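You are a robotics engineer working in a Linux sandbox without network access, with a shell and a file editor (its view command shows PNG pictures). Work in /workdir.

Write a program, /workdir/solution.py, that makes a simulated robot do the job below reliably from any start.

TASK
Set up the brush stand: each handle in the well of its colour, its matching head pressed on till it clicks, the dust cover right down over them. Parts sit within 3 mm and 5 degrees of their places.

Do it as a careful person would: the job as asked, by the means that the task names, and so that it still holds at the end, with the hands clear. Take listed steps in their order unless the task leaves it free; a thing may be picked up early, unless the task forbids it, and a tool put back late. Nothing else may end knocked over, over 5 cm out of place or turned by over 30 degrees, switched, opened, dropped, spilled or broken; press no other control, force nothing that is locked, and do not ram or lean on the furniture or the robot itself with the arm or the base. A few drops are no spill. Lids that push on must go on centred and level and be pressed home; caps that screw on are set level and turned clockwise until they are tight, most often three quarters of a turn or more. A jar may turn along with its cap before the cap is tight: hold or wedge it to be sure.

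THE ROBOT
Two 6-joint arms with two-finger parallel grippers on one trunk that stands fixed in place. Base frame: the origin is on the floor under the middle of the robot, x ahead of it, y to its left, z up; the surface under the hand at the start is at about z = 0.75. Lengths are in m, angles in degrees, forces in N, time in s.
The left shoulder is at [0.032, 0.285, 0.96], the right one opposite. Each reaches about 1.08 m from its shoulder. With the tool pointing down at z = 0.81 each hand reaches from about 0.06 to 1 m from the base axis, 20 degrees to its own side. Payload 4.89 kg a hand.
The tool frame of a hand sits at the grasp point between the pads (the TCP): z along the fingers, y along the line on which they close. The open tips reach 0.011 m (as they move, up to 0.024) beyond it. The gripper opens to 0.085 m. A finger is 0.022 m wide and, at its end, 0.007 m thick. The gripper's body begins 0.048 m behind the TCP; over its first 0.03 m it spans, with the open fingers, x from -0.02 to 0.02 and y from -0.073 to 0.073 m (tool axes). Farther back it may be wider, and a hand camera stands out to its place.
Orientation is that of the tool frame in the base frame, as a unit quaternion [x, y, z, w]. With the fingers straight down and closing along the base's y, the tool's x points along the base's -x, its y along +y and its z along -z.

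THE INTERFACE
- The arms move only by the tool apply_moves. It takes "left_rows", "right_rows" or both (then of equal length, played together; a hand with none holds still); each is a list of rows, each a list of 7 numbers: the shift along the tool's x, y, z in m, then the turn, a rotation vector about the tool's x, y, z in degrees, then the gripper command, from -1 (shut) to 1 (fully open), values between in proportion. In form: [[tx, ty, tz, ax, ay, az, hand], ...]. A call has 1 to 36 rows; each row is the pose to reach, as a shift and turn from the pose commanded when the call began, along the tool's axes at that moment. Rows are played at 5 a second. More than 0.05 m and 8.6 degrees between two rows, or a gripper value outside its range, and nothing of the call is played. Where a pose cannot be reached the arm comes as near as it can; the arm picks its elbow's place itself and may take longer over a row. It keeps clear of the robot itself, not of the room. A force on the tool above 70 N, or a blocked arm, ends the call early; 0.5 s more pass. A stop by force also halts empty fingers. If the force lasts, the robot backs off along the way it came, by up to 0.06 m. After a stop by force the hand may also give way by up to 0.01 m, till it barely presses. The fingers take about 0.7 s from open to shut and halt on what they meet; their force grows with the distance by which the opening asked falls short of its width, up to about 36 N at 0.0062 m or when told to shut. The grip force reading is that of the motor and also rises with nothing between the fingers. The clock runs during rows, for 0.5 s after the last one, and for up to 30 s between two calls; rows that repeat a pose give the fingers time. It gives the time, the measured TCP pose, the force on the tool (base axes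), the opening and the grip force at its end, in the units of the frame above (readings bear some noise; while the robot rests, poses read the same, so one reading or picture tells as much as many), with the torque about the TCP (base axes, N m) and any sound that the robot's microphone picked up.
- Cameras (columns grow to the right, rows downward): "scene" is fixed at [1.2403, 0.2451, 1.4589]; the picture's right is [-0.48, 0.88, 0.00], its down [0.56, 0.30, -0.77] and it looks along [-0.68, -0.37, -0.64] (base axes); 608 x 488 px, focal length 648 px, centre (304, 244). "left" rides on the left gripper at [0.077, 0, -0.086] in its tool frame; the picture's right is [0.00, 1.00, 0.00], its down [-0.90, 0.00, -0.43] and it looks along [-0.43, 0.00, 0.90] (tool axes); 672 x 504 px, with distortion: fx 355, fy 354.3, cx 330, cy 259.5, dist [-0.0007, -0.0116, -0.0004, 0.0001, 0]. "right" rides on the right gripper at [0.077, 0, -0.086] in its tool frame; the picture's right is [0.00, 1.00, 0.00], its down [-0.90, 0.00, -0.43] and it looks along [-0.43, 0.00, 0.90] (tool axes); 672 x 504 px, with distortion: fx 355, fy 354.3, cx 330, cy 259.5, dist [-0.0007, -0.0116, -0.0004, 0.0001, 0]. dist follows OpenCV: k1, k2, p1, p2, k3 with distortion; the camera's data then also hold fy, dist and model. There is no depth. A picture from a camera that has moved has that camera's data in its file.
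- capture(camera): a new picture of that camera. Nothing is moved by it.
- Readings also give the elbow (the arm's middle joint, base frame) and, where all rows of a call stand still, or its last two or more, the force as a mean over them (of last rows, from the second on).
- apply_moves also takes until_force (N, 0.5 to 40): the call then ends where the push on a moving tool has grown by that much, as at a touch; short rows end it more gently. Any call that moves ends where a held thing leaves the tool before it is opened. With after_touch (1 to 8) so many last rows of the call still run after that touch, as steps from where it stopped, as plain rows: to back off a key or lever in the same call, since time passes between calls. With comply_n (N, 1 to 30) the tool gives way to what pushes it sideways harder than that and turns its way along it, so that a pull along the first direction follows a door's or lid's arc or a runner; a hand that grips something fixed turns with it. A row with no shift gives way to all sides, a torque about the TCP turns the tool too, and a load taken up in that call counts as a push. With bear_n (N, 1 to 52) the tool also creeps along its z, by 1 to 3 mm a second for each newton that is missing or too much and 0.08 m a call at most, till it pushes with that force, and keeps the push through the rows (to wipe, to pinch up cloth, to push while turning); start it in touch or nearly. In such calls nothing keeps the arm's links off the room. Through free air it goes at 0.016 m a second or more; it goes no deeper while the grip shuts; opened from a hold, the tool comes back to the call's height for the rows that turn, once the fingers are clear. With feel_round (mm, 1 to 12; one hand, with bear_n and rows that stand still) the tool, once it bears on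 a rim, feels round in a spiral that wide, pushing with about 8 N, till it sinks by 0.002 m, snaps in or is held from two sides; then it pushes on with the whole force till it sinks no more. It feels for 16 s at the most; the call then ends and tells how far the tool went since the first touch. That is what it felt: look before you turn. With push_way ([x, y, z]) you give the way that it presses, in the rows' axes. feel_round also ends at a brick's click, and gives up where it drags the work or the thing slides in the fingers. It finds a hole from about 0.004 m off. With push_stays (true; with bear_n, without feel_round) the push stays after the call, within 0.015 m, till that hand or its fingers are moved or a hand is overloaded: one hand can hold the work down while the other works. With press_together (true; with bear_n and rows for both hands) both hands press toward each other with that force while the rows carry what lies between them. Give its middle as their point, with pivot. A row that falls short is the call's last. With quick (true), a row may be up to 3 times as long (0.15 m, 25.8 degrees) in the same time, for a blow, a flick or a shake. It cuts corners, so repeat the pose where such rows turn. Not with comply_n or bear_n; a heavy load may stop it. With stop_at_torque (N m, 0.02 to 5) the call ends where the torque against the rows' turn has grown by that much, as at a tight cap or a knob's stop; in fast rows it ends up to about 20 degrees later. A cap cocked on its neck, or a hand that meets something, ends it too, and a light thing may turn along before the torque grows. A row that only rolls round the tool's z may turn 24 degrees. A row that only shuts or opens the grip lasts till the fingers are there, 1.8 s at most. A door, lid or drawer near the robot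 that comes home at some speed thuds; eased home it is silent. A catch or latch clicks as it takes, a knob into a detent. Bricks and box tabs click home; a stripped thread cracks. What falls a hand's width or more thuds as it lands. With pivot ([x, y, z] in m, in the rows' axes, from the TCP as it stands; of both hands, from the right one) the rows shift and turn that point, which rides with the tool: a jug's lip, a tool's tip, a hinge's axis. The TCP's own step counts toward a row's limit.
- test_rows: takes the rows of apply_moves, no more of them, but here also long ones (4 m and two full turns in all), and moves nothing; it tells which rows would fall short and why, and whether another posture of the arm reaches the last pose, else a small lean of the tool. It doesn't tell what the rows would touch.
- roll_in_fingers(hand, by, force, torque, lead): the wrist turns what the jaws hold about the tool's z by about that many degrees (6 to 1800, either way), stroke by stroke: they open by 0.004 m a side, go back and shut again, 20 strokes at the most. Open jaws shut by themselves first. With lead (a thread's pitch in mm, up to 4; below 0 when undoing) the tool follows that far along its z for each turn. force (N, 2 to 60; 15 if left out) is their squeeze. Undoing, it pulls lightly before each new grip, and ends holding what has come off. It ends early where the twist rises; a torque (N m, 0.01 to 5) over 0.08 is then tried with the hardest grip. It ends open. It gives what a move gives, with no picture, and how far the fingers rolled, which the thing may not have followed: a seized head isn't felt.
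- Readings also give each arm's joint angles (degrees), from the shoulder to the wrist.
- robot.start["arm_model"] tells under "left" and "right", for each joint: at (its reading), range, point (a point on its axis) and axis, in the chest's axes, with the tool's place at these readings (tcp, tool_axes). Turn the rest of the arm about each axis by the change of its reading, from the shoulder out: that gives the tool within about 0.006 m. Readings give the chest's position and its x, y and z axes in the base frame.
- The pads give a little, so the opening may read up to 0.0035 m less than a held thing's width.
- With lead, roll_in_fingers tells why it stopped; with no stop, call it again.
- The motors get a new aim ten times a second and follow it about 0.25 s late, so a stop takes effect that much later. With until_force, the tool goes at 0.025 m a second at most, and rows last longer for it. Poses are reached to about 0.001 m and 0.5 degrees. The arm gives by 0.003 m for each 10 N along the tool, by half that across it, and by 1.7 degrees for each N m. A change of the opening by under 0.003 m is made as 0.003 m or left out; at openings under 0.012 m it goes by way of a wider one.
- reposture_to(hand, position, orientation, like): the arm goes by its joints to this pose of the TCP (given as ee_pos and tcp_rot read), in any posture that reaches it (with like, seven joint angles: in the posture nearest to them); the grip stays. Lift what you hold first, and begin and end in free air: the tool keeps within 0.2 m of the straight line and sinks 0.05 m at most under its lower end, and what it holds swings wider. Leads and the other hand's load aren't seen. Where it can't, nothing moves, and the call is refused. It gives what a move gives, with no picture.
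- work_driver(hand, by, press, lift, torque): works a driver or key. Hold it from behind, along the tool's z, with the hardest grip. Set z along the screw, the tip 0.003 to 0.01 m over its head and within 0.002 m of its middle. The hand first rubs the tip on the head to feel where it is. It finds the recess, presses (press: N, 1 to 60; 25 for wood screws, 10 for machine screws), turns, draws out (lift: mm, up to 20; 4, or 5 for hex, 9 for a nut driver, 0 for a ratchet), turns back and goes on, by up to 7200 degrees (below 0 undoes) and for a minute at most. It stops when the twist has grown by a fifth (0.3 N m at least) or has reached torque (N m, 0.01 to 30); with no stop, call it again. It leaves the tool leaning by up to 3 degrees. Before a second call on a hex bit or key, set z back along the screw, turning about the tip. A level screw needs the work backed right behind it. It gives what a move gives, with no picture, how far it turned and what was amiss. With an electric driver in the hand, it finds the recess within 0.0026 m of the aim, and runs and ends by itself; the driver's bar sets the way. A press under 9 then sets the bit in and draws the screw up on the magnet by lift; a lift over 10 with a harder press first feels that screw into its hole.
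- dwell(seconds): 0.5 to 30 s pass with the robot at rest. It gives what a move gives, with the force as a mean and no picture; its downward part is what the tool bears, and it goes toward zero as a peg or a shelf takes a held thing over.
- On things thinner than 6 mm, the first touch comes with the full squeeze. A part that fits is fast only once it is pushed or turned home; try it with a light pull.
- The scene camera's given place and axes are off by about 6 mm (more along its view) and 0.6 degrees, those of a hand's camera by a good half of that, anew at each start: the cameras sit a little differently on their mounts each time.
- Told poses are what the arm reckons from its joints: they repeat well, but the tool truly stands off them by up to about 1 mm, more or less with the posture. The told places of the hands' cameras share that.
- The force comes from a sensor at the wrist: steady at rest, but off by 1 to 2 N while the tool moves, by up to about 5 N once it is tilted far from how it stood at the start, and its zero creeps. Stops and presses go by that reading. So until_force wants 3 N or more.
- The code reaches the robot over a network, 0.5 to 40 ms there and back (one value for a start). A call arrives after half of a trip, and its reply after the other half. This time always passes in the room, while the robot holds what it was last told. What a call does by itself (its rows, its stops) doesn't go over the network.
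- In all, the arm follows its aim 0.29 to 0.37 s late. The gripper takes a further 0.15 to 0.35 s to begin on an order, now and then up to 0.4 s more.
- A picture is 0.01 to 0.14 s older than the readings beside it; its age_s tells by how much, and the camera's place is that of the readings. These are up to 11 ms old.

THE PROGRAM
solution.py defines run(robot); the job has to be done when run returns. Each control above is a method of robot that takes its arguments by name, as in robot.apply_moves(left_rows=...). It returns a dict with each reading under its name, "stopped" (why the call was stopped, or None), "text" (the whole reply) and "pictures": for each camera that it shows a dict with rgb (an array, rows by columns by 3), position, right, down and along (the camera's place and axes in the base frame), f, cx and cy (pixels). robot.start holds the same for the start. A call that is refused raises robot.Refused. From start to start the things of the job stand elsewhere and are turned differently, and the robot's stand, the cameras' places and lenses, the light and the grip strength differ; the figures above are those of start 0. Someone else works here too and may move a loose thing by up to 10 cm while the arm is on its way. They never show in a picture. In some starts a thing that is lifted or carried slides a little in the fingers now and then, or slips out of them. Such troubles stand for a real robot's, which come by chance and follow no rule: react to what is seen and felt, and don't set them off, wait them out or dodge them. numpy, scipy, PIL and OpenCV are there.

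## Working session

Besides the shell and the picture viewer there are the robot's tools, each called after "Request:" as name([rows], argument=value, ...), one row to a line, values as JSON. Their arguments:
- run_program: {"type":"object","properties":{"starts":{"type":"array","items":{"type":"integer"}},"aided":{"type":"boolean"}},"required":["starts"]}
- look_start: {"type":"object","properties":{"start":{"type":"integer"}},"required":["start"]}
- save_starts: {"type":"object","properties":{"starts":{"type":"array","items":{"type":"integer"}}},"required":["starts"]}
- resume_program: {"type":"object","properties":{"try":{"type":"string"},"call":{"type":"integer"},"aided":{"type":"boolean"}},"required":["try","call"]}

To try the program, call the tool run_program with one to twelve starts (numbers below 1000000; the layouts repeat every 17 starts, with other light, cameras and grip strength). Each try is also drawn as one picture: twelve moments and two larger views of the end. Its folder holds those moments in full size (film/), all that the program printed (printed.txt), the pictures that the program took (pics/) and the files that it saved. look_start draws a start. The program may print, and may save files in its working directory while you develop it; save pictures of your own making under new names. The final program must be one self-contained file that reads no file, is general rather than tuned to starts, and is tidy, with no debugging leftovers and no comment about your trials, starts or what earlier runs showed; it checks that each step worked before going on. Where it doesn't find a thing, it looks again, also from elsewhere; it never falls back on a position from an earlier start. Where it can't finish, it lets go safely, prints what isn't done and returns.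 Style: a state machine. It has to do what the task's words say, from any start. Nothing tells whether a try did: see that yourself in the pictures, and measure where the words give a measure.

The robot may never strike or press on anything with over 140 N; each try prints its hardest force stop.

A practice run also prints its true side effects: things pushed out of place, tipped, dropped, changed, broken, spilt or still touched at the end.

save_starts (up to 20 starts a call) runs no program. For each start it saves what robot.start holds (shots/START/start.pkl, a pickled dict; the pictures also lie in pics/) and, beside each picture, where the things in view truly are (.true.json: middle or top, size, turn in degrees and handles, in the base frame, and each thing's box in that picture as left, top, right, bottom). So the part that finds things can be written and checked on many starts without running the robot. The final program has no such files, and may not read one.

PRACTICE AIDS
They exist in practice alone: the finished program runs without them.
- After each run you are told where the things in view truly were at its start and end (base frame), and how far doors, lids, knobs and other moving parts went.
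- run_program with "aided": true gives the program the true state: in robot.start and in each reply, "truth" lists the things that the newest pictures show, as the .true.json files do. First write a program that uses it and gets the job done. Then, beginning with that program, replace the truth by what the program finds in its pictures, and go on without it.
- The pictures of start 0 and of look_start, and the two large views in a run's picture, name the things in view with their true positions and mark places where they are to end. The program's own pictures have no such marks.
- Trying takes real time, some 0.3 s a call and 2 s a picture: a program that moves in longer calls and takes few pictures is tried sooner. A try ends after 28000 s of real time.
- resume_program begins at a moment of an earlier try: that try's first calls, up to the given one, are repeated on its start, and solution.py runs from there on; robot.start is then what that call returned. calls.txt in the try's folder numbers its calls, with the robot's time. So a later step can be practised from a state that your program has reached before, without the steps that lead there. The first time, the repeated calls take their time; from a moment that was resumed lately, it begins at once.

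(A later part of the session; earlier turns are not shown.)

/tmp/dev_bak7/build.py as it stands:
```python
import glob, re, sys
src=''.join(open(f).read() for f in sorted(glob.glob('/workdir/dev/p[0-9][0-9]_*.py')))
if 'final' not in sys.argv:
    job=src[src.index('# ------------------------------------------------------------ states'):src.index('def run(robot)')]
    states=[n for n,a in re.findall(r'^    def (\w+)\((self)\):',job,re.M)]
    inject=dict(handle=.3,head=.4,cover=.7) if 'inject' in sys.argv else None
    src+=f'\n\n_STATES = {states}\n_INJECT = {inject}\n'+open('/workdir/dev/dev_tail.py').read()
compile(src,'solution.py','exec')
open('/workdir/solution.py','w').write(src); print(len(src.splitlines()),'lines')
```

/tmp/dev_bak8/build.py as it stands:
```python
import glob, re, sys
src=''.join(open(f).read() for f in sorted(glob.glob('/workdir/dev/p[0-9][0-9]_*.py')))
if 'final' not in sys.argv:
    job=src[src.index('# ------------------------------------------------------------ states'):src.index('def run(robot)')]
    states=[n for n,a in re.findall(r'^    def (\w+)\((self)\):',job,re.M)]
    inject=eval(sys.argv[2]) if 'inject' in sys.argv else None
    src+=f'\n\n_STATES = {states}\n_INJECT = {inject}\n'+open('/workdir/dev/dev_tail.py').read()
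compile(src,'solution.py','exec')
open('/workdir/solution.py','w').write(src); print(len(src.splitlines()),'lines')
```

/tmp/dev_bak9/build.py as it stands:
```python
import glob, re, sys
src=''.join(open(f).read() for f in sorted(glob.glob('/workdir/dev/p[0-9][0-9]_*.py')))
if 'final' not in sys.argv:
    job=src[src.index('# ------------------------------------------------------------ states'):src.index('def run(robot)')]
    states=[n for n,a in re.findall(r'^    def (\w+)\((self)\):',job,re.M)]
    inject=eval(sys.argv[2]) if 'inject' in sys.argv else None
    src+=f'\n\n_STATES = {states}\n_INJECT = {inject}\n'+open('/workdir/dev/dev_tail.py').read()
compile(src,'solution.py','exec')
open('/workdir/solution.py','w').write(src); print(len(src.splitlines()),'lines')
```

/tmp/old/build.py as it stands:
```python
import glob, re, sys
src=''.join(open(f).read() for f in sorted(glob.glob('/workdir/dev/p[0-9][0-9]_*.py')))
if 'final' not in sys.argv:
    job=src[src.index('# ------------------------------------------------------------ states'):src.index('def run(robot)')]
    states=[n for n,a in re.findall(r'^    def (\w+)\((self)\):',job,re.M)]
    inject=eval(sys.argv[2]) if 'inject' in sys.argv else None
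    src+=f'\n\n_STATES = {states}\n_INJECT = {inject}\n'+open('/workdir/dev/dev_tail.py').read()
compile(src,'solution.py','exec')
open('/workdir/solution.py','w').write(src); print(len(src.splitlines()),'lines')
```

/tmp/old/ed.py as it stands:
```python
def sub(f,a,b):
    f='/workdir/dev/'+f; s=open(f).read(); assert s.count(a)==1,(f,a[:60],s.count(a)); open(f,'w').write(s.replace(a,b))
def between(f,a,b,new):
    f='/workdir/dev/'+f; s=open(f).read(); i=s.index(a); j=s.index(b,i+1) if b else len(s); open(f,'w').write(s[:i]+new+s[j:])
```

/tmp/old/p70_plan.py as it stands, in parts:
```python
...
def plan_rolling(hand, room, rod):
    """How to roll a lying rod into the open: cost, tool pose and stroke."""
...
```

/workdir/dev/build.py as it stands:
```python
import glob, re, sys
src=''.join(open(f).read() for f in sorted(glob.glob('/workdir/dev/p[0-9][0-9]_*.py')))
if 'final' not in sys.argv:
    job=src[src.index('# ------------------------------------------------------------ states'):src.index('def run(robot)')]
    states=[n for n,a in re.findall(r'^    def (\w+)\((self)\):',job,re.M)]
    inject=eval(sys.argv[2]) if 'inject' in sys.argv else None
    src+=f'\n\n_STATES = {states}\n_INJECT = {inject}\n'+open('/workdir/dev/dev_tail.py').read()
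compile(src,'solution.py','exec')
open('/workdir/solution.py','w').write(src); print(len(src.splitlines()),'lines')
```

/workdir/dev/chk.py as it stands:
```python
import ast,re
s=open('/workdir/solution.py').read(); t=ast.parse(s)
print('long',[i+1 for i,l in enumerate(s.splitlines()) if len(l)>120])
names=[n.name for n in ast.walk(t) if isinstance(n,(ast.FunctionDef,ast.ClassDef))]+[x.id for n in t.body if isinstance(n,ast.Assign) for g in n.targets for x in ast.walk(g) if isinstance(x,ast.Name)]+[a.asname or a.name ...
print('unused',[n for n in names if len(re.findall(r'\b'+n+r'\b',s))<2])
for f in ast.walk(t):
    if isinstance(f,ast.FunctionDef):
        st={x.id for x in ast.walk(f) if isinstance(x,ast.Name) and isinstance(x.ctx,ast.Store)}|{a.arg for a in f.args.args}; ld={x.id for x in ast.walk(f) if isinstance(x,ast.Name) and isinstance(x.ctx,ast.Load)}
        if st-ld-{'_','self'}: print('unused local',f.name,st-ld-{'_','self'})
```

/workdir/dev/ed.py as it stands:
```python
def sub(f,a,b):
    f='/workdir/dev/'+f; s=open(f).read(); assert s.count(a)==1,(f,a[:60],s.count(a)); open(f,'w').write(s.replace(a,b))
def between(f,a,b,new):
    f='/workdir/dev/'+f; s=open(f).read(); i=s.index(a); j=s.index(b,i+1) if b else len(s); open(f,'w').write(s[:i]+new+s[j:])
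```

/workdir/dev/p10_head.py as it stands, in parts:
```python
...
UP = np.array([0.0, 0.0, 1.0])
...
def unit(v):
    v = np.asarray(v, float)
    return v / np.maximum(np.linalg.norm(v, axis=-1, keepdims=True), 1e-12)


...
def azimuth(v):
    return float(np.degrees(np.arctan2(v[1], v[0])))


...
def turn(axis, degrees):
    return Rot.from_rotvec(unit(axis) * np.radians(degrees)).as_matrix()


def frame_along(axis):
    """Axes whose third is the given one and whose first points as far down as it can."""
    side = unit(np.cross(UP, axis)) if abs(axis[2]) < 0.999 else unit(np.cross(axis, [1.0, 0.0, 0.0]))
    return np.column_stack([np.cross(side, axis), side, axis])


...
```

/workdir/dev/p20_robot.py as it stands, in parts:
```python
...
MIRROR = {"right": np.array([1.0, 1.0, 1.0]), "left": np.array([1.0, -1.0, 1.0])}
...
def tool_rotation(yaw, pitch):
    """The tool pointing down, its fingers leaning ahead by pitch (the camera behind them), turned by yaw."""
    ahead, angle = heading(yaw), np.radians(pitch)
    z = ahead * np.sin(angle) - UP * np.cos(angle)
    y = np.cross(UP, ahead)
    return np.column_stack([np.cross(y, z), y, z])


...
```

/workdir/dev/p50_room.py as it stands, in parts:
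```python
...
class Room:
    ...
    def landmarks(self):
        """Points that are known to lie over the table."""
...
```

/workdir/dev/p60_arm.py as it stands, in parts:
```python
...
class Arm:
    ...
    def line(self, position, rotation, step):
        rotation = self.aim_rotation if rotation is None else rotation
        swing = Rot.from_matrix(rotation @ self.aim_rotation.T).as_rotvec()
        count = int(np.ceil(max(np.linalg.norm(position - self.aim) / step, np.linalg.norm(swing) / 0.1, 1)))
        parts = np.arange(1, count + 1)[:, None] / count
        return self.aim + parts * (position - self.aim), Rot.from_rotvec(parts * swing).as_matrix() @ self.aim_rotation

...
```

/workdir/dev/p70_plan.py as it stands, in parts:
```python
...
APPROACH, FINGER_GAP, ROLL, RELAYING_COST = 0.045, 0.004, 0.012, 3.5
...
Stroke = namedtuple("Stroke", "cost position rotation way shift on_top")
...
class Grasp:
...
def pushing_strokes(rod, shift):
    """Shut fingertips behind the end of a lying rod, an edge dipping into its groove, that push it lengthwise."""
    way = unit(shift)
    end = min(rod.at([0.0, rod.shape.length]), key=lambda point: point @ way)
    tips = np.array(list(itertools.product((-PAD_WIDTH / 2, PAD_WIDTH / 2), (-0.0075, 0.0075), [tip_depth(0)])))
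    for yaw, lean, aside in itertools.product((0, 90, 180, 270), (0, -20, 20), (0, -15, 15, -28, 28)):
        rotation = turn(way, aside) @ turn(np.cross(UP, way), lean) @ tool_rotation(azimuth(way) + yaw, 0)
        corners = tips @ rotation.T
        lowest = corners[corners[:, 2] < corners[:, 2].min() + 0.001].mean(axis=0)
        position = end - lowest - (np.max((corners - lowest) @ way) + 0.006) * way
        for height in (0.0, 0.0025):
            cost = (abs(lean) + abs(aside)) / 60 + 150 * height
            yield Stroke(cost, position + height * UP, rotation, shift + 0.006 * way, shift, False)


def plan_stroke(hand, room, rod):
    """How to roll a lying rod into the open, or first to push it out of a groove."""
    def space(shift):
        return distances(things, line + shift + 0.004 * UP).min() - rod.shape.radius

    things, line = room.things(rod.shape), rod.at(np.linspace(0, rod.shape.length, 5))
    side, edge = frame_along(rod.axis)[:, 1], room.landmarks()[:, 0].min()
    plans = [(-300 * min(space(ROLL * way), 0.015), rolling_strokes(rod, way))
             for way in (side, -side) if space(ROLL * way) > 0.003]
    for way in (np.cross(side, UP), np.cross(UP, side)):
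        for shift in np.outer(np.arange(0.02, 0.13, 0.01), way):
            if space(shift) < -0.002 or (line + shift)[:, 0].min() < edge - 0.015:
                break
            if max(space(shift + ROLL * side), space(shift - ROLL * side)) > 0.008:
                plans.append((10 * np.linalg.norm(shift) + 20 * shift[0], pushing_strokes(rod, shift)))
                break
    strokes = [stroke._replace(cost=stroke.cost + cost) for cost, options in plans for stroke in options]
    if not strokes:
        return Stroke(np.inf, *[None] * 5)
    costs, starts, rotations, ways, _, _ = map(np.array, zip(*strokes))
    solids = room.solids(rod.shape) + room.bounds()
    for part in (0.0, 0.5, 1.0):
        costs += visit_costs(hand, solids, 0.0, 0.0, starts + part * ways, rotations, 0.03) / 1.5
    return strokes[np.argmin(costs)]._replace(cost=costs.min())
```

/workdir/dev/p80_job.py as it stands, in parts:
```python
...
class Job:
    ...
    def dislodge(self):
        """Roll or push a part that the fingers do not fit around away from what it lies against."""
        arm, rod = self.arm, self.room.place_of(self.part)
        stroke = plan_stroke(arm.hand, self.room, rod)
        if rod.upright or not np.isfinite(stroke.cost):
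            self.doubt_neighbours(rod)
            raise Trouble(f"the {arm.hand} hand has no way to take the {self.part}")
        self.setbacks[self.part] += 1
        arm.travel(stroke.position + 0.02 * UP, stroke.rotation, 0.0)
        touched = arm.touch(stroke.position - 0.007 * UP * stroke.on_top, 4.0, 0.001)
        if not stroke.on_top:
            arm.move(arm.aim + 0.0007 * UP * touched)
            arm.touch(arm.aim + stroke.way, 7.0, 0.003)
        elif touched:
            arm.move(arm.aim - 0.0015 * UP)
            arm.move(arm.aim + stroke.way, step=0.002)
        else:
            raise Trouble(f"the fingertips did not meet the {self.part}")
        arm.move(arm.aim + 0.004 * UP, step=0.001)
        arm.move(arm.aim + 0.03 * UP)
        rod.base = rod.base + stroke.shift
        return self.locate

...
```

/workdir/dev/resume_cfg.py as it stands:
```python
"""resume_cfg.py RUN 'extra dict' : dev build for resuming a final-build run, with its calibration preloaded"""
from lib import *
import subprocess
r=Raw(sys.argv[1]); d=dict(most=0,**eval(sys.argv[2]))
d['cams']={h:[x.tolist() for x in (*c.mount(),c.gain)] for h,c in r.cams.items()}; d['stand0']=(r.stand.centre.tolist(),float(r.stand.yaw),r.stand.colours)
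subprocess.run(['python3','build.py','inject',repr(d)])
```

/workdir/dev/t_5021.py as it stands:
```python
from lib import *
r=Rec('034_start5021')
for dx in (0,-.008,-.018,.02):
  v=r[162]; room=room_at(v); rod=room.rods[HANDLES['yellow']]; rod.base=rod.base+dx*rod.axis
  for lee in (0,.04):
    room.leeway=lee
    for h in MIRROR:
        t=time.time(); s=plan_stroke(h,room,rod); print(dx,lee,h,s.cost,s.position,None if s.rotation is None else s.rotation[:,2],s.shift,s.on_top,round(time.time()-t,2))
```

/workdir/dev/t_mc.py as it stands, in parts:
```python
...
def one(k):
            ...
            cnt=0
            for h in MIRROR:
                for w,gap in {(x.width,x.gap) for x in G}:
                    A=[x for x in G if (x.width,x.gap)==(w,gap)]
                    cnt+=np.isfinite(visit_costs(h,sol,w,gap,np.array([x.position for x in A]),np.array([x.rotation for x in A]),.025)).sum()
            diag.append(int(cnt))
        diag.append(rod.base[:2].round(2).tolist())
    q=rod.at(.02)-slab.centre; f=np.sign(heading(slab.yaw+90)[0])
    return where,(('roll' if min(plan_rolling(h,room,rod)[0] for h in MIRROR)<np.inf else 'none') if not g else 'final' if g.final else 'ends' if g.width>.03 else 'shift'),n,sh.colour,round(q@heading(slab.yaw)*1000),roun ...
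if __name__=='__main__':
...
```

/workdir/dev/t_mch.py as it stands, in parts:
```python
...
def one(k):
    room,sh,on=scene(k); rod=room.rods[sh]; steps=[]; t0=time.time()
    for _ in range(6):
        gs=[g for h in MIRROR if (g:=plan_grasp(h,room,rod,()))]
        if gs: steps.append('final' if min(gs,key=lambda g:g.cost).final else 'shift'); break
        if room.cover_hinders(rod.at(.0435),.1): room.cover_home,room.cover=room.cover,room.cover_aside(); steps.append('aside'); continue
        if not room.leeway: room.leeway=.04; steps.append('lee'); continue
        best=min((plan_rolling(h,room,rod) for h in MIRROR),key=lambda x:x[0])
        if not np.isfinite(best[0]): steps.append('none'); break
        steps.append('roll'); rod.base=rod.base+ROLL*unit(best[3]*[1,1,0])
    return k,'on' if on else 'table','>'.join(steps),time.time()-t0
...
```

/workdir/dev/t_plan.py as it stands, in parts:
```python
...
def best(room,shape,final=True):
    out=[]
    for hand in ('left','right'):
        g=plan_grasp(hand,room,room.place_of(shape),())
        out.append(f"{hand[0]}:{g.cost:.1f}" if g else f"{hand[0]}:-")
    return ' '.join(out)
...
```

```bash
cd /workdir/dev; cat > e1.py <<'E'
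from ed import *
between('p70_plan.py','    for yaw, lean, aside in itertools','def plan_stroke','''    across = np.cross(UP, way)
    for yaw, lean, aside in itertools.product(range(0, 360, 45), (0, -30, 30), (0, -12, 12, -25, 25)):
        rotation = turn(way, aside) @ turn(across, lean) @ tool_rotation(azimuth(way) + yaw, 0)
        corners = tips @ rotation.T
        lowest = corners[corners[:, 2] < corners[:, 2].min() + 0.001].mean(axis=0)
        position = end - lowest - (np.max((corners - lowest) @ way) + 0.006) * way
        for height in (0.002, 0.0042):
            cost = (abs(lean) + abs(aside)) / 60 + 200 * height
            yield Stroke(cost, position + height * UP, rotation, shift + 0.006 * way, shift, False)


''')
sub('p80_job.py','stroke.position - 0.007 * UP * stroke.on_top,','stroke.position - (0.007 if stroke.on_top else 0.002) * UP,')
E
python3 e1.py; python3 t_5021.py
```

```text
0 0 right inf [0.8  0.14 0.78] [ 0.  0. -1.] [ 0.12  0.   -0.  ] False 0.44
0 0 left inf [0.8  0.14 0.78] [ 0.  0. -1.] [ 0.12  0.   -0.  ] False 0.85
0 0.04 right 2.0205319155433368 [0.91 0.15 0.79] [ 0.5   0.19 -0.85] [-0.07 -0.    0.  ] False 0.41
0 0.04 left 1.3667936946603656 [0.91 0.15 0.79] [ 0.5   0.19 -0.85] [-0.07 -0.    0.  ] False 0.87
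-0.008 0 right 2.0517843647006924 [0.9  0.15 0.79] [ 0.5   0.19 -0.85] [-0.07 -0.    0.  ] False 0.21
-0.008 0 left 1.3196959913425643 [0.9  0.14 0.79] [ 0.5  -0.17 -0.85] [-0.07 -0.    0.  ] False 0.4
-0.008 0.04 right 1.5116163470550152 [0.9  0.15 0.79] [ 0.5   0.19 -0.85] [-0.07 -0.    0.  ] False 0.21
-0.008 0.04 left 0.8847108543567855 [0.9  0.14 0.79] [ 0.5  -0.17 -0.85] [-0.07 -0.    0.  ] False 0.42
-0.018 0 right 1.863520137736621 [0.89 0.15 0.79] [ 0.5   0.19 -0.85] [-0.06 -0.    0.  ] False 0.23
-0.018 0 left 0.9550096073025464 [0.89 0.14 0.79] [ 0.5  -0.17 -0.85] [-0.06 -0.    0.  ] False 0.43
-0.018 0.04 right 1.863520137736621 [0.89 0.15 0.79] [ 0.5   0.19 -0.85] [-0.06 -0.    0.  ] False 0.23
-0.018 0.04 left 0.9550096073025464 [0.89 0.14 0.79] [ 0.5  -0.17 -0.85] [-0.06 -0.    0.  ] False 0.44
0.02 0 right inf [0.82 0.14 0.78] [ 0.  0. -1.] [ 0.1  0.  -0. ] False 0.37
0.02 0 left inf [0.82 0.14 0.78] [ 0.  0. -1.] [ 0.1  0.  -0. ] False 0.78
0.02 0.04 right inf [0.82 0.14 0.78] [ 0.  0. -1.] [ 0.1  0.  -0. ] False 0.38
0.02 0.04 left 1.4354821931730704 [0.93 0.14 0.79] [ 0.51 -0.36 -0.78] [-0.09 -0.    0.  ] False 0.83
```

```bash
cd /workdir/dev; cat > e1.py <<'E'
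from ed import *
sub('p70_plan.py','''    side, edge = frame_along(rod.axis)[:, 1], room.landmarks()[:, 0].min()
''','''    side, known = frame_along(rod.axis)[:, 1], room.landmarks()[:, 0]
''')
sub('p70_plan.py','''            if space(shift) < -0.002 or (line + shift)[:, 0].min() < edge - 0.015:
''','''            leading = line[np.argmax(line @ way)] + shift
            if space(shift) < -0.002 or not known.min() - 0.015 < leading[0] < known.max() + 0.015:
''')
sub('p70_plan.py','''    way = unit(shift)
    end = min(''','''    way, across = unit(shift), unit(np.cross(UP, shift))
    end = min(''')
sub('p70_plan.py','''    across = np.cross(UP, way)
    for yaw''','''    for yaw''')
E
python3 e1.py; python3 t_5021.py | grep 0.04;  python3 resume_cfg.py 034_start5021 "dict(limit=90,cups=[(.7886,.3066),(.7891,.2646),(.79,.1804),(.7891,.3482),(.7897,.2225)],seated=[('handle',c) for c in ('blue','purple','teal','pink')])"
```

```text
0 0.04 right 2.0205319155433368 [0.91 0.15 0.79] [ 0.5   0.19 -0.85] [-0.07 -0.    0.  ] False 0.13
0 0.04 left 1.3667936946603656 [0.91 0.15 0.79] [ 0.5   0.19 -0.85] [-0.07 -0.    0.  ] False 0.31
-0.008 0.04 right 1.5116163470550152 [0.9  0.15 0.79] [ 0.5   0.19 -0.85] [-0.07 -0.    0.  ] False 0.15
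-0.008 0.04 left 0.8847108543567855 [0.9  0.14 0.79] [ 0.5  -0.17 -0.85] [-0.07 -0.    0.  ] False 0.31
-0.018 0.04 right 1.863520137736621 [0.89 0.15 0.79] [ 0.5   0.19 -0.85] [-0.06 -0.    0.  ] False 0.17
-0.018 0.04 left 0.9550096073025464 [0.89 0.14 0.79] [ 0.5  -0.17 -0.85] [-0.06 -0.    0.  ] False 0.33
0.02 0.04 right inf [0.94 0.14 0.78] [ 0.  0. -1.] [-0.09 -0.    0.  ] False 0.13
0.02 0.04 left 1.4354821931730704 [0.93 0.14 0.79] [ 0.51 -0.36 -0.78] [-0.09 -0.    0.  ] False 0.31
2531 lines
```

Request:
resume_program(try="034_start5021", call=150, aided=true)

```text
start 5021: the program ran to its end; ended at 487 s after 93 calls; force stops 0; side effects: none; picture: runs/037_start5021/film.png
truly, at the start (base frame, m): brush stand middle [0.89, 0.022, 0.771], turned -88.0 degrees; brush handle middle [0.79, 0.222, 0.801], turned 91.0 degrees; brush handle middle [0.789, 0.348, 0.801], turned 91.0 degrees; brush handle middle [0.791, 0.18, 0.801], turned 91.0 degrees; brush handle middle [0.79, 0.264, 0.801], turned 91.0 degrees; brush handle middle [0.789, 0.306, 0.801], turned 91.0 degrees; dust cover middle [0.88, 0.265, 0.843], turned 91.0 degrees; powder brush head middle [0.796, -0.188, 0.788], turned 91.0 degrees; blusher brush head middle [0.798, -0.314, 0.785], turned 91.0 degrees; contour brush head middle [0.796, -0.23, 0.782], turned 91.0 degrees; blending brush head middle [0.749, -0.147, 0.757], turned -173.0 degrees; shader brush head middle [0.779, -0.267, 0.765], turned -87.0 degrees; handle board middle [0.84, 0.264, 0.765], turned -89.0 degrees; brush head board middle [0.796, -0.23, 0.758], turned -89.0 degrees
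truly, at the end (base frame, m): brush stand middle [0.89, 0.022, 0.771], turned -88.0 degrees; brush handle middle [0.887, 0.098, 0.805], turned 115.0 degrees; brush handle middle [0.888, 0.06, 0.805], turned 91.0 degrees; brush handle middle [0.891, 0.022, 0.805], turned 81.0 degrees; brush handle middle [0.88, -0.315, 0.756], turned -180.0 degrees; brush handle middle [0.893, -0.054, 0.805], turned 51.0 degrees; dust cover middle [0.835, 0.544, 0.835], turned 90.0 degrees; powder brush head middle [0.796, -0.188, 0.788], turned 91.0 degrees; blusher brush head middle [0.798, -0.314, 0.785], turned 91.0 degrees; blending brush head middle [0.749, -0.147, 0.757], turned -173.0 degrees; shader brush head middle [0.779, -0.267, 0.765], turned -87.0 degrees; brush head board middle [0.796, -0.23, 0.758], turned -89.0 degrees; brush pot middle [1.015, -0.125, 0.798], turned -90.0 degrees; pencil drawer middle [0.75, -0.509, 0.691], slid to 0.068 (shut 0.0, open 0.19); lipstick middle [1.115, -0.115, 0.782], turned -73.0 degrees; swatch tile middle [1.045, 0.07, 0.757], turned -86.0 degrees
truly, parts that move: top desk drawer slides from 0 (shut) to 343 (open) mm: 0 at the start, 0 to 0 on the way, 0 at the end; pencil drawer slides from 0 (shut) to 190 (open) mm: 68 at the start, 68 to 68 on the way, 68 at the end
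CRASH et_opening
    self.play(np.tile(self.aim, (5, 1)), np.tile(self.aim_rotation, (5, 1, 1)))
    ~~~~~~~~~^^^^^^^^^^^^^^^^^^^^^^^^^^^^^^^^^^^^^^^^^^^^^^^^^^^^^^^^^^^^^^^^^^
  File "solution.py", line 1319, in play
    reply = self.robot.apply_moves(**{f"{self.hand}_rows": rows.tolist()}, **options)
  File "solution.py", line 2379, in apply_moves
    if self.n > (_INJECT or {}).get("limit", 1600) or time.time() - _T0[0] > 5000: raise RuntimeError("dev limit")
                                                                                   ^^^^^^^^^^^^^^^^^^^^^^^^^^^^^^^
RuntimeError: dev limit
```

```bash
cd /workdir/dev; cut -c1-200 ../runs/037_start5021/log.txt | grep -v "^  File\|^    ~\|^    self\|^    return" | head -50
```

```text
[0] t=0 overview  r
    stand ('blue', 'yellow', 'purple', 'teal', 'pink') err [-11.3   8.5   6.9] -0.1
    saw dust cover err [-13.    6.8   4. ] tilt 0/0 yaw 90.2/90.0
[8] t=303 calibrate  r
    stand change [10.1 -8.4 -6.6] 0.08 err [-1.2  0.1  0.3] -0.0
    cam right [0. 0. 0.] [0.0, 0.0, 0.0]
    cam left [0. 0. 0.] [0.0, 0.0, 0.0]
[13] t=314 survey  l
    saw yellow handle err [-25.8  79.5 -47.8] tilt 89/0 az 1
[26] t=335 inspect  r
    stand change [0.2 0.9 0. ] 0.03 err [-0.9  0.9  0.3] -0.0
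[33] t=350 locate yellow handle l
    saw yellow handle err [-24.8  79.9 -47.9] tilt 89/0 az 1
[39] t=360 take yellow handle l
[39] t=360 dislodge yellow handle l
    [43] TRUE MOVED handle#teal: by [-71.  -4.  -1.] to [0.792, 0.135, 0.756] yaw 91.0->93.0 tilt 90->90 tcp [0.821, 0.146, 0.784]
[45] t=380 locate yellow handle l
    saw yellow handle err [-96.2  75.6 -48.1] tilt 90/0 az 3
[52] t=392 take yellow handle l
    saw yellow handle err [-96.2  75.6 -48.1] tilt 90/0 az 3
    [56] TRUE MOVED handle#teal: by [ 2. -1.  0.] to [0.794, 0.134, 0.756] yaw 93.0->92.0 tilt 90->90 tcp [0.74, 0.133, 0.783]
    [56] !! Trouble: the fingers closed to 0.0 mm, which is not the yellow handle
[56] t=400 recover yellow handle l
    [57] TRUE MOVED handle#teal: by [ 0. -2.  0.] to [0.794, 0.132, 0.756] yaw 92.0->92.0 tilt 90->90 tcp [0.74, 0.133, 0.783]
    [58] TRUE MOVED handle#teal: by [ 0. -2.  1.] to [0.794, 0.13, 0.757] yaw 92.0->92.0 tilt 90->90 tcp [0.726, 0.132, 0.805]
[58] t=404 survey yellow handle l
[59] t=409 locate yellow handle r
    saw yellow handle err [-93.9  70.9 -48.2] tilt 90/0 az 2
[65] t=419 take yellow handle r
    saw yellow handle err [-93.7  70.8 -48.2] tilt 90/0 az 2
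    [71] TRUE in hand: tool [-0.8  0.3  0.3] world [-0.3 -0.3 -0.8] tilt 90 (thought 90)
    [71] TRUE MOVED handle#teal: by [ 94. -70.  48.] to [0.888, 0.06, 0.805] yaw 92.0->91.0 tilt 90->0 tcp [0.738, 0.129, 0.775]
[72] t=435 lay_down yellow handle r
    [73] TRUE in hand: tool [-0.6 -1.2 -0.8] world [ 1.2 -0.4  0.9] tilt 152 (thought 152)
    [74] TRUE in hand: tool [-1.6 -0.1 -1.6] world [ 0.2 -2.2 -0. ] tilt 93 (thought 93)
    [76] touch 4.0: stop off seat [ -10.1 -341.4   -5.8] F [-0.1  0.9  2.1] w 12.8
[79] t=462 locate yellow handle r
    saw yellow handle err [-0.7  1.6  1.4] tilt 89/90 az 91
[86] t=475 take yellow handle r
    saw yellow handle err [-0.3  1.7  0.8] tilt 90/90 az 90
    [91] !! RuntimeError: dev limit
Traceback (most recent call last):
RuntimeError: dev limit
```

```bash
cd /workdir/dev; grep -n -B14 -A22 "swung" ../runs/034_start5014/log.txt | cut -c1-190
```

```text
70-[155] t=321 carry purple head r
71-[157] t=326 put_in purple head r
72-    [159] touch 6.0: free off seat [ 0.4 -0.2 13.2] F [-0.7 -0.7 -1.4] w 15.7
73-    [160] touch 6.0: stop off seat [0.1 0.  6.4] F [-0.4 -1.5 -0.1] w 15.7
74-    [161] stopped in row 25 (right hand): the force on the tool changed by as mu ['heard: snap']
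75-    [161] touch 22.0: stop off seat [ 1.1  0.2 -1.7] F [-1.3 -0.5  1.5] w 15.1
76-    [161] TRUE in hand: tool [-1.8 -0.5 -0.3] world [ 0.7 -0.6  1.7] tilt 0 (thought 2)
77-[163] t=345 locate teal head r
78-    saw teal head err [ 0.1 -0.1  0.5] tilt 66/66 az 2
79-[169] t=355 take teal head r
80-    saw teal head err [ 0.1 -0.1  0.8] tilt 65/66 az 2
81-    [174] TRUE in hand: tool [-0.  -0.5  0.8] world [-0.1 -0.5 -0.8] tilt 66 (thought 65)
82-    [175] TRUE in hand: tool [-3.5  0.3  9.5] world [ 2.   0.4 -9.9] tilt 103 (thought 65)
83-[175] t=365 carry teal head r
84:    [177] !! Trouble: the teal head has swung round in the fingers
85-[177] t=371 recover teal head r
86-[178] t=374 lay_down teal head r
87-    [180] touch 4.0: stop off seat [-87.7 120.2 -62.6] F [0.8 0.2 0.7] w 13.5
88-    [182] TRUE MOVED blusher brush head: by [ -1.  17. -11.] to [0.813, -0.063, 0.76] yaw -118.0->162.0 tilt 120->82 tcp [0.814, -0.07, 0.797]
89-[183] t=390 inspect teal head r
90-[189] t=401 locate pink head r
91-    saw pink head err [-0.1 -0.5  0.2] tilt 0/0
92-[193] t=411 take pink head r
93-    saw pink head err [-0.1 -0.4  0.1] tilt 0/0
94-    [198] TRUE in hand: tool [ 0.  -0.4  0.1] world [ 0.1 -0.4 -0.1] tilt 1 (thought 0)
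95-[199] t=421 carry pink head r
96-[201] t=426 put_in pink head r
97-    [203] touch 6.0: free off seat [-0.4  0.3 12.9] F [-1.  -1.2 -2.3] w 15.7
98-    [204] touch 6.0: stop off seat [-0.7  0.7  6.5] F [-0.5 -1.2  0.1] w 15.7
99-    [205] stopped in row 27 (right hand): the force on the tool changed by as mu ['heard: snap']
100-    [205] touch 22.0: stop off seat [ 0.8  0.3 -3.2] F [-0.5 -1.3  1.4] w 14.9
101-    [205] TRUE in hand: tool [-3.6  0.4 -1.3] world [0.9 0.4 3.7] tilt 0 (thought 1)
102-[207] t=446 locate blue head r
103-    saw blue head err [-0.5 -0.1 -0.5] tilt 95/94 az 77
104-[213] t=456 take blue head r
105-    saw blue head err [-0.5 -0.1 -0.3] tilt 95/94 az 76
106-    [219] TRUE in hand: tool [ 0.2  0.3 -0.3] world [-0.3  0.1  0.3] tilt 95 (thought 95)
```

```bash
cd /workdir/dev; grep -n -B4 -A34 "slipped" ../runs/034_start5024/log.txt | cut -c1-190
```

```text
23-    [68] TRUE in hand: tool [-0.2 -0.4  0.5] world [ 0.6 -0.2 -0.2] tilt 0 (thought 0)
24-[69] t=127 carry pink handle r
25-    [70] stopped in row 8 (right hand): the held thing left the tool; the comma []
26-    [70] TRUE in hand: tool [54.2 12.9 82.3] world [  1.1  13.6 -98.4] tilt 90 (thought 0)
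27:    [70] !! Trouble: the pink handle slipped out of the fingers
28-[70] t=129 recover pink handle r
29-[71] t=131 survey pink handle r
30-    saw pink handle err [-0.6 -0.4 -0.4] tilt 89/90 az -81
31-[77] t=140 inspect pink handle r
32-[83] t=148 locate yellow handle r
33-    saw yellow handle err [-0.6  0.1  1.6] tilt 0/0
34-[87] t=156 take yellow handle r
35-    saw yellow handle err [-0.6 -0.1  1.6] tilt 0/0
36-    [92] TRUE in hand: tool [-0.1  0.1  0.8] world [ 0.5  0.3 -0.6] tilt 0 (thought 0)
37-[93] t=166 carry yellow handle r
38-[95] t=170 put_in yellow handle r
39-    [97] touch 12.0: stop off seat [-0.1  0.   1.2] F [-0.6  0.6  1.8] w 12.8
40-[99] t=182 locate blue handle r
41-    saw blue handle err [-0.4  0.1  1.6] tilt 0/0
42-[103] t=190 take blue handle r
43-    saw blue handle err [-0.5  0.2  1.5] tilt 0/0
44-    [108] TRUE in hand: tool [ 0.6 -0.2  1.5] world [ 0.4 -0.  -1.5] tilt 0 (thought 0)
45-[109] t=200 carry blue handle r
46-    stand change [-0.7  0.4  0. ] -0.15 err [-0.8  0.3 -0.2] -0.4
47-[111] t=204 put_in blue handle r
48-    [113] touch 12.0: stop off seat [0.3 0.1 1.2] F [-0.6  0.8  1.1] w 12.8
49-[115] t=216 locate teal handle r
50-    saw teal handle err [-0.4  0.7  1.2] tilt 0/0
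51-[119] t=225 take teal handle r
52-    saw teal handle err [-0.3  0.6  1.2] tilt 0/0
53-    [124] TRUE in hand: tool [ 0.  -0.3  0.3] world [ 0.2 -0.2 -0.2] tilt 0 (thought 0)
54-[125] t=235 carry teal handle r
55-    stand change [1.3 0.3 0. ] 0.11 err [ 0.6  0.5 -0.2] -0.3
56-[127] t=240 put_in teal handle r
57-    [129] touch 12.0: stop off seat [-0.4 -0.  27.9] F [-0.3  1.5 -0.6] w 12.8
58-    [133] touch 12.0: stop off seat [ 1.7 -0.1 31.1] F [-0.2  1.   1.7] w 12.8
59-    [137] touch 12.0: stop off seat [-1.8 -0.5  1. ] F [0.4 0.5 1.3] w 12.8
60-[139] t=262 locate pink handle r
61-    saw pink handle err [-0.4  0.5 -0.4] tilt 90/90 az -80
--
120-    [250] TRUE in hand: tool [0.4 0.1 0.7] world [ 0.3 -0.5 -0.5] tilt 82 (thought 82)
121-[251] t=498 carry teal head r
122-    [252] stopped in row 27 (right hand): the held thing left the tool; the comm []
123-    [252] TRUE in hand: tool [46.3  5.  19.4] world [-13.7 -10.5 -47.4] tilt 86 (thought 19)
124:    [252] !! Trouble: the teal head slipped out of the fingers
125-[252] t=504 recover teal head r
126-    [253] TRUE MOVED blusher brush head: by [-65.  80.  -1.] to [0.691, -0.099, 0.76] yaw 89.0->-40.0 tilt 86->83 tcp [0.75, -0.171, 0.802]
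127-[253] t=506 survey teal head r
128-    saw teal head err [0.1 0.5 1.4] tilt 80/83 az 74
129-[259] t=514 inspect teal head r
130-[265] t=523 locate teal head r
131-    saw teal head err [0.1 0.1 0.4] tilt 83/83 az 74
132-[271] t=533 take teal head r
133-    saw teal head err [0.3 0.1 0.6] tilt 84/83 az 73
134-    [276] TRUE in hand: tool [-0.1 -0.3  0.6] world [ 0.2 -0.2 -0.6] tilt 83 (thought 84)
135-[277] t=544 carry teal head r
136-[279] t=551 put_in teal head r
137-    [281] touch 6.0: free off seat [-0.1  0.  12.4] F [0.1 1.9 0.5] w 14.5
138-    [282] touch 6.0: stop off seat [-0.3  0.1  6.5] F [-0.6  1.3  2.6] w 14.5
139-    [283] stopped in row 25 (right hand): the force on the tool changed by as mu ['heard: snap']
140-    [283] touch 22.0: stop off seat [ 0.9  0.7 -2.5] F [0.1 2.  4.5] w 14.1
141-    [283] TRUE in hand: tool [-2.9 -0.  -0.4] world [ 1.1 -0.2  2.7] tilt 1 (thought 1)
142-[285] t=571 locate pink head r
143-    saw pink head err [-0.2 -0.2  0.7] tilt 0/0
144-[289] t=578 take pink head r
145-    saw pink head err [-0.2 -0.3  0.5] tilt 0/0
146-    [294] TRUE in hand: tool [ 0.3 -0.5  0.4] world [ 0.2 -0.5 -0.5] tilt 0 (thought 0)
147-[295] t=588 carry pink head r
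148-[297] t=592 put_in pink head r
149-    [299] touch 6.0: free off seat [-0.1 -0.7 12.6] F [-0.3  1.3 -0.2] w 16.4
150-    [300] touch 6.0: stop off seat [ 0.1 -0.1  7.6] F [-0.1  1.4  2.1] w 16.4
151-    [301] stopped in row 28 (right hand): the force on the tool changed by as mu ['heard: snap']
152-    [301] touch 22.0: stop off seat [ 0.9 -0.2 -5.5] F [0.6 1.9 3.7] w 14.1
153-    [301] TRUE in hand: tool [-6.2 -0.1 -1.8] world [1.9 0.5 6.2] tilt 1 (thought 1)
154-[303] t=612 inspect pink head r
155-[309] t=618 locate dust cover r
156-    saw dust cover err [ 0.4 -0.1 -0.6] tilt 0/0 yaw 100.6/101.0
157-[313] t=626 take dust cover r
158-    saw dust cover err [ 0.2 -0.  -0.3] tilt 0/0 yaw 100.7/101.0
```

```bash
cd /workdir/dev; cat > t_slips.py <<'E'
import glob,re
from collections import Counter
tot=Counter(); ev=Counter(); per=[]
for f in sorted(glob.glob('/workdir/runs/*/log.txt')):
    run=f.split('/')[-2]
    if run[:3] not in ('014','015','016','017','020','022','023','033','034'): continue
    L=open(f).read().splitlines()
    if any('injected' in l for l in L): continue
    cur=None; evs=[]; k=0
    for i,l in enumerate(L):
        m=re.match(r'\[\d+\] t=\d+ take (\w+) (\w+)',l)
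        if m: cur=[m[1],m[2],None,False]
        m=re.search(r'TRUE in hand: tool \[(.*?)\] world \[(.*?)\] tilt (\d+) \(thought (\d+)',l)
        if m and cur:
            if cur[2] is None: cur[2]='up' if int(m[3])<20 else 'lying'; key=(cur[1],cur[0] if cur[1]=='head' else '',cur[2]); tot[key]+=1; k+=1
            elif not cur[3] and abs(int(m[3])-int(m[4]))>8 and 'left the tool' not in L[i-1]: cur[3]=True; ev[key,'turn']+=1; evs.append(f'#{k} turn {key} {m[3]}/{m[4]}')
        if 'slipped' in l and cur and cur[2]: ev[key,'slip']+=1; evs.append(f'#{k} slip {key}')
    if evs: print(run,evs)
for k in sorted(tot): print(k,tot[k],'slip',ev[k,'slip'],'turn',ev[k,'turn'])
E
python3 t_slips.py; cat ../runs/019*/printed.txt ../runs/021*/printed.txt ../runs/028*/printed.txt | grep -i "slip\|swung" | sort | uniq -c
```

```text
015_start100 ["#1 turn ('handle', '', 'up') 48/93", "#1 slip ('handle', '', 'up')", "#5 turn ('handle', '', 'lying') 82/91", "#7 turn ('handle', '', 'lying') 77/90", "#9 turn ('handle', '', 'lying') 0/55", "#9 slip ('handle', '', 'lying')"]
015_start205 ["#3 turn ('handle', '', 'up') 104/91", "#4 turn ('handle', '', 'lying') 67/90", "#5 turn ('handle', '', 'up') 78/90", "#5 slip ('handle', '', 'up')"]
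015_start23 ["#1 turn ('handle', '', 'up') 0/53", "#1 slip ('handle', '', 'up')", "#2 turn ('handle', '', 'up') 0/57", "#2 slip ('handle', '', 'up')", "#4 turn ('handle', '', 'up') 0/51", "#4 slip ('handle', '', 'up')"]
015_start307 ["#1 turn ('handle', '', 'up') 1/54", "#1 slip ('handle', '', 'up')", "#2 turn ('handle', '', 'up') 0/55", "#2 slip ('handle', '', 'up')", "#3 turn ('handle', '', 'up') 0/53", "#3 slip ('handle', '', 'up')", "#4 turn ('handle', '', 'up') 0/48", "#4 slip ('handle', '', 'up')", "#12 slip ('cover', '', 'up')"]
016_start23 ["#4 slip ('handle', '', 'up')"]
016_start307 ["#9 turn ('head', 'yellow', 'lying') 179/0", "#10 turn ('head', 'yellow', 'lying') 178/0", "#11 turn ('head', 'yellow', 'lying') 179/0", "#12 turn ('head', 'yellow', 'lying') 178/0", "#13 slip ('head', 'yellow', 'lying')", "#14 slip ('head', 'blue', 'lying')"]
017_start1010 ["#4 slip ('handle', '', 'up')", "#13 turn ('head', 'teal', 'lying') 124/82"]
017_start1012 ["#7 slip ('head', 'yellow', 'up')"]
017_start307 ["#13 slip ('cover', '', 'up')"]
020_start1035 ["#10 slip ('head', 'yellow', 'lying')"]
022_start3004 ["#7 slip ('head', 'yellow', 'up')"]
022_start3010 ["#3 slip ('handle', '', 'up')"]
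033_start5002 ["#3 slip ('handle', '', 'up')"]
033_start5005 ["#9 turn ('head', 'teal', 'lying') 122/82", "#13 slip ('cover', '', 'up')"]
034_start5014 ["#8 turn ('head', 'teal', 'lying') 103/65"]
034_start5021 ["#3 slip ('handle', '', 'up')"]
034_start5022 ["#8 slip ('head', 'pink', 'up')"]
034_start5024 ["#2 slip ('handle', '', 'up')", "#11 slip ('head', 'teal', 'lying')"]
('cover', '', 'up') 55 slip 3 turn 0
('handle', '', 'lying') 14 slip 1 turn 4
('handle', '', 'up') 292 slip 15 turn 10
('head', 'blue', 'lying') 40 slip 1 turn 0
('head', 'blue', 'up') 24 slip 0 turn 0
('head', 'pink', 'lying') 10 slip 0 turn 0
('head', 'pink', 'up') 43 slip 1 turn 0
('head', 'purple', 'up') 51 slip 0 turn 0
('head', 'teal', 'lying') 27 slip 1 turn 3
('head', 'teal', 'up') 30 slip 0 turn 0
('head', 'yellow', 'lying') 43 slip 2 turn 4
('head', 'yellow', 'up') 27 slip 2 turn 0
      2 Setback: the blue handle slipped out of the fingers
      2 Setback: the blue head slipped out of the fingers
      1 Setback: the dust cover slipped out of the fingers
      1 Setback: the pink handle slipped out of the fingers
      1 Setback: the pink head has swung round in the fingers
      1 Setback: the teal handle slipped out of the fingers
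      1 Setback: the yellow handle slipped out of the fingers
      1 Setback: the yellow head slipped out of the fingers
```

```bash
cd /workdir/runs; for r in 017_start1010 033_start5005; do grep -n -B6 -A8 "tilt 12[24] (thought 82" $r/log.txt | cut -c1-170; echo; done; cd ../dev; python3 - <<'E'
import glob,re
for f in sorted(glob.glob('/workdir/runs/03[34]*/log.txt')+glob.glob('/workdir/runs/01[67]*/log.txt')):
    L=open(f).read().splitlines()
    for i,l in enumerate(L):
        if re.search(r't=\d+ take (teal|pink) head',l):
            seg=[]
            for x in L[i+1:]:
                if re.search(r't=\d+ (locate|recover)',x): break
                seg.append(x)
            h=[re.search(r'tilt (\d+) \(thought (\d+)',x) for x in seg if 'in hand' in x]
            w=[x.split(' w ')[-1] for x in seg if ' w ' in x]
            if h and int(h[0][1])>20: print(f.split('/')[-2],l.split()[3],[(m[1],m[2]) for m in h],w[:1])
E
```

```text
135-[268] t=549 locate teal head r
136-    saw teal head err [0.  1.  0.2] tilt 104/104 az 30
137-[274] t=560 take teal head r
138-    saw teal head err [-0.   0.9  0.1] tilt 103/104 az 30
139-    [279] TRUE in hand: tool [-0.1 -0.1  0.1] world [ 0.1 -0.  -0.1] tilt 104 (thought 103)
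140-[280] t=572 lay_down teal head r
141:    [281] TRUE in hand: tool [ 3.9  0.7 14.4] world [ -0.8   1.9 -14.8] tilt 124 (thought 82)
142-    [282] touch 4.0: stop off seat [-106.8  -43.   -58. ] F [ 0.   0.6 -1.3] w 13.2
143-    [282] TRUE in hand: tool [ 2.4 -0.1 14.3] world [  0.    3.2 -14.2] tilt 121 (thought 82)
144-    [284] TRUE MOVED blusher brush head: by [ -2. -20. -12.] to [0.719, -0.203, 0.76] yaw 48.0->-18.0 tilt 120->82 tcp [0.721, -0.216, 0.8]
145-[285] t=583 locate teal head r
146-    saw teal head err [-0.1  0.6  0.9] tilt 83/82 az 90
147-[291] t=590 take teal head r
148-    saw teal head err [-0.6  0.5  1.2] tilt 81/82 az 90
149-    [296] TRUE in hand: tool [-0.1 -0.5  1.3] world [ 0.5 -0.5 -1.2] tilt 82 (thought 81)

87-[193] t=389 locate teal head r
88-    saw teal head err [-0.2  0.5  0.2] tilt 104/104 az 29
89-[199] t=401 take teal head r
90-    saw teal head err [-0.1  0.5  0.2] tilt 104/104 az 29
91-    [204] TRUE in hand: tool [ 0.1 -0.2  0.2] world [-0.  -0.2 -0.2] tilt 104 (thought 104)
92-[205] t=413 lay_down teal head r
93:    [206] TRUE in hand: tool [ 4.  -0.2 17.9] world [ -0.1  -3.2 -18.1] tilt 122 (thought 82)
94-    [206] TRUE MOVED shader brush head: by [-4.  0.  0.] to [0.702, -0.392, 0.757] yaw -150.0->-167.0 tilt 95->95 tcp [0.737, -0.115, 0.814]
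95-    [206] TRUE MOVED brush head board: by [-5. 18.  0.] to [0.738, -0.347, 0.758] yaw -90.0->-88.0 tilt 0->0 tcp [0.737, -0.115, 0.814]
96-    [207] touch 4.0: stop off seat [-89.9  53.  -54.3] F [-0.5  0.3  0.1] w 13.7
97-    [207] TRUE in hand: tool [ 3.3  0.2 17.9] world [  0.3  -3.9 -17.8] tilt 120 (thought 82)
98-    [209] TRUE MOVED blusher brush head: by [ -8.  18. -13.] to [0.73, -0.131, 0.76] yaw -146.0->178.0 tilt 120->82 tcp [0.738, -0.115, 0.804]
99-[210] t=427 locate teal head r
100-    saw teal head err [-0.4 -0.3  0.9] tilt 84/82 az -88
101-[217] t=442 locate teal head r

016_start100 pink [('67', '67')] ['14.5']
016_start31 teal [('83', '82')] ['14.5']
017_start1001 pink [('67', '66'), ('1', '2')] ['14.3']
017_start1002 teal [('67', '67')] ['14.5']
017_start1005 teal [('69', '71'), ('2', '0')] ['14.7']
017_start1010 teal [('104', '103'), ('124', '82'), ('121', '82')] ['13.2']
017_start1010 teal [('82', '81'), ('1', '1')] ['14.4']
017_start1011 teal [('67', '67')] ['15.0']
033_start5005 teal [('104', '104'), ('122', '82'), ('120', '82')] ['13.7']
033_start5005 teal [('82', '83')] ['14.0']
033_start5006 teal [('67', '68')] ['14.4']
033_start5007 teal [('82', '82'), ('6', '5'), ('1', '1')] ['14.0']
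033_start5009 teal [('83', '83')] ['14.5']
033_start5009 pink [('80', '79'), ('0', '1')] ['14.5']
033_start5010 teal [('68', '67'), ('0', '1')] ['14.4']
033_start5012 teal [('82', '82')] ['14.4']
034_start5013 pink [('67', '65'), ('2', '0'), ('1', '1')] ['14.1']
034_start5014 teal [('66', '65'), ('103', '65')] []
034_start5014 teal [('83', '83')] ['14.3']
034_start5017 teal [('69', '69')] ['14.4']
034_start5022 teal [('104', '103')] ['14.0']
034_start5022 teal [('84', '84'), ('0', '2')] ['14.0']
034_start5022 pink [('80', '80')] ['60.7']
034_start5022 pink [('81', '80'), ('1', '1'), ('2', '0')] ['14.0']
034_start5023 teal [('67', '68'), ('0', '0')] ['14.8']
034_start5024 teal [('82', '82'), ('86', '19')] []
034_start5024 teal [('83', '84'), ('1', '1')] ['14.5']
```

```bash
cd /workdir/dev; python3 - <<'E'
from ed import *
sub('t_mch.py',"best=min((plan_rolling(h,room,rod) for h in MIRROR),key=lambda x:x[0])","best=min((plan_stroke(h,room,rod) for h in MIRROR),key=lambda x:x[0])")
sub('t_mch.py',"steps.append('roll'); rod.base=rod.base+ROLL*unit(best[3]*[1,1,0])","steps.append('roll' if best.on_top else 'push'); rod.base=rod.base+best.shift")
sub('t_mc.py',"plan_rolling(h,room,rod)[0]","plan_stroke(h,room,rod)[0]")
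E
nproc; time timeout 550 python3 t_mch.py "range(240)"
```

```text
2
real	9m10.012s
user	0m0.545s
sys	0m0.063s
```

```bash
cd /workdir/dev; pkill -f t_mch; export OMP_NUM_THREADS=1 OPENBLAS_NUM_THREADS=1; timeout 100 python3 - <<'E'
from t_mch import *
for k in range(14):
    t=time.time(); print(one(k),round(time.time()-t,1),flush=True)
E
```

```text
(0, 'table', 'shift', 1.0885136127471924) 1.2
(1, 'table', 'shift', 0.9620425701141357) 1.0
(2, 'table', 'aside>shift', 1.283961534500122) 1.3
(3, 'table', 'final', 0.12859559059143066) 0.2
(4, 'table', 'aside>shift', 1.6682419776916504) 1.7
(5, 'table', 'final', 0.6216762065887451) 0.7
(6, 'table', 'shift', 1.0817015171051025) 1.1
(7, 'table', 'final', 0.13201332092285156) 0.1
(8, 'table', 'final', 0.1275627613067627) 0.1
(9, 'table', 'shift', 0.8216979503631592) 0.9
(10, 'table', 'shift', 1.757920265197754) 1.8
(11, 'table', 'final', 0.32492685317993164) 0.3
(12, 'table', 'shift', 1.0004849433898926) 1.0
(13, 'table', 'final', 0.1265401840209961) 0.1
```

```bash
cd /workdir/dev; export OMP_NUM_THREADS=1 OPENBLAS_NUM_THREADS=1; time timeout 280 python3 t_mch.py "range(200)"
```

```text
[(('on', 'aside>final'), 6), (('on', 'aside>lee>roll>shift'), 2), (('on', 'aside>shift'), 3), (('on', 'shift'), 1), (('table', 'aside>lee>roll>shift'), 9), (('table', 'aside>shift'), 5), (('table', 'final'), 76), (('table', 'lee>none'), 1), (('table', 'lee>roll>final'), 1), (('table', 'lee>roll>roll>final'), 1), (('table', 'lee>roll>roll>shift'), 4), (('table', 'lee>roll>shift'), 4), (('table', 'shift'), 87)] cpu max 14.50322151184082
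1 [80]
real	3m7.293s
user	5m55.576s
sys	0m2.804s
```

```bash
cd /workdir/dev; python3 build.py final; python3 chk.py
```

```text
2318 lines
long []
unused ['__str__']
```

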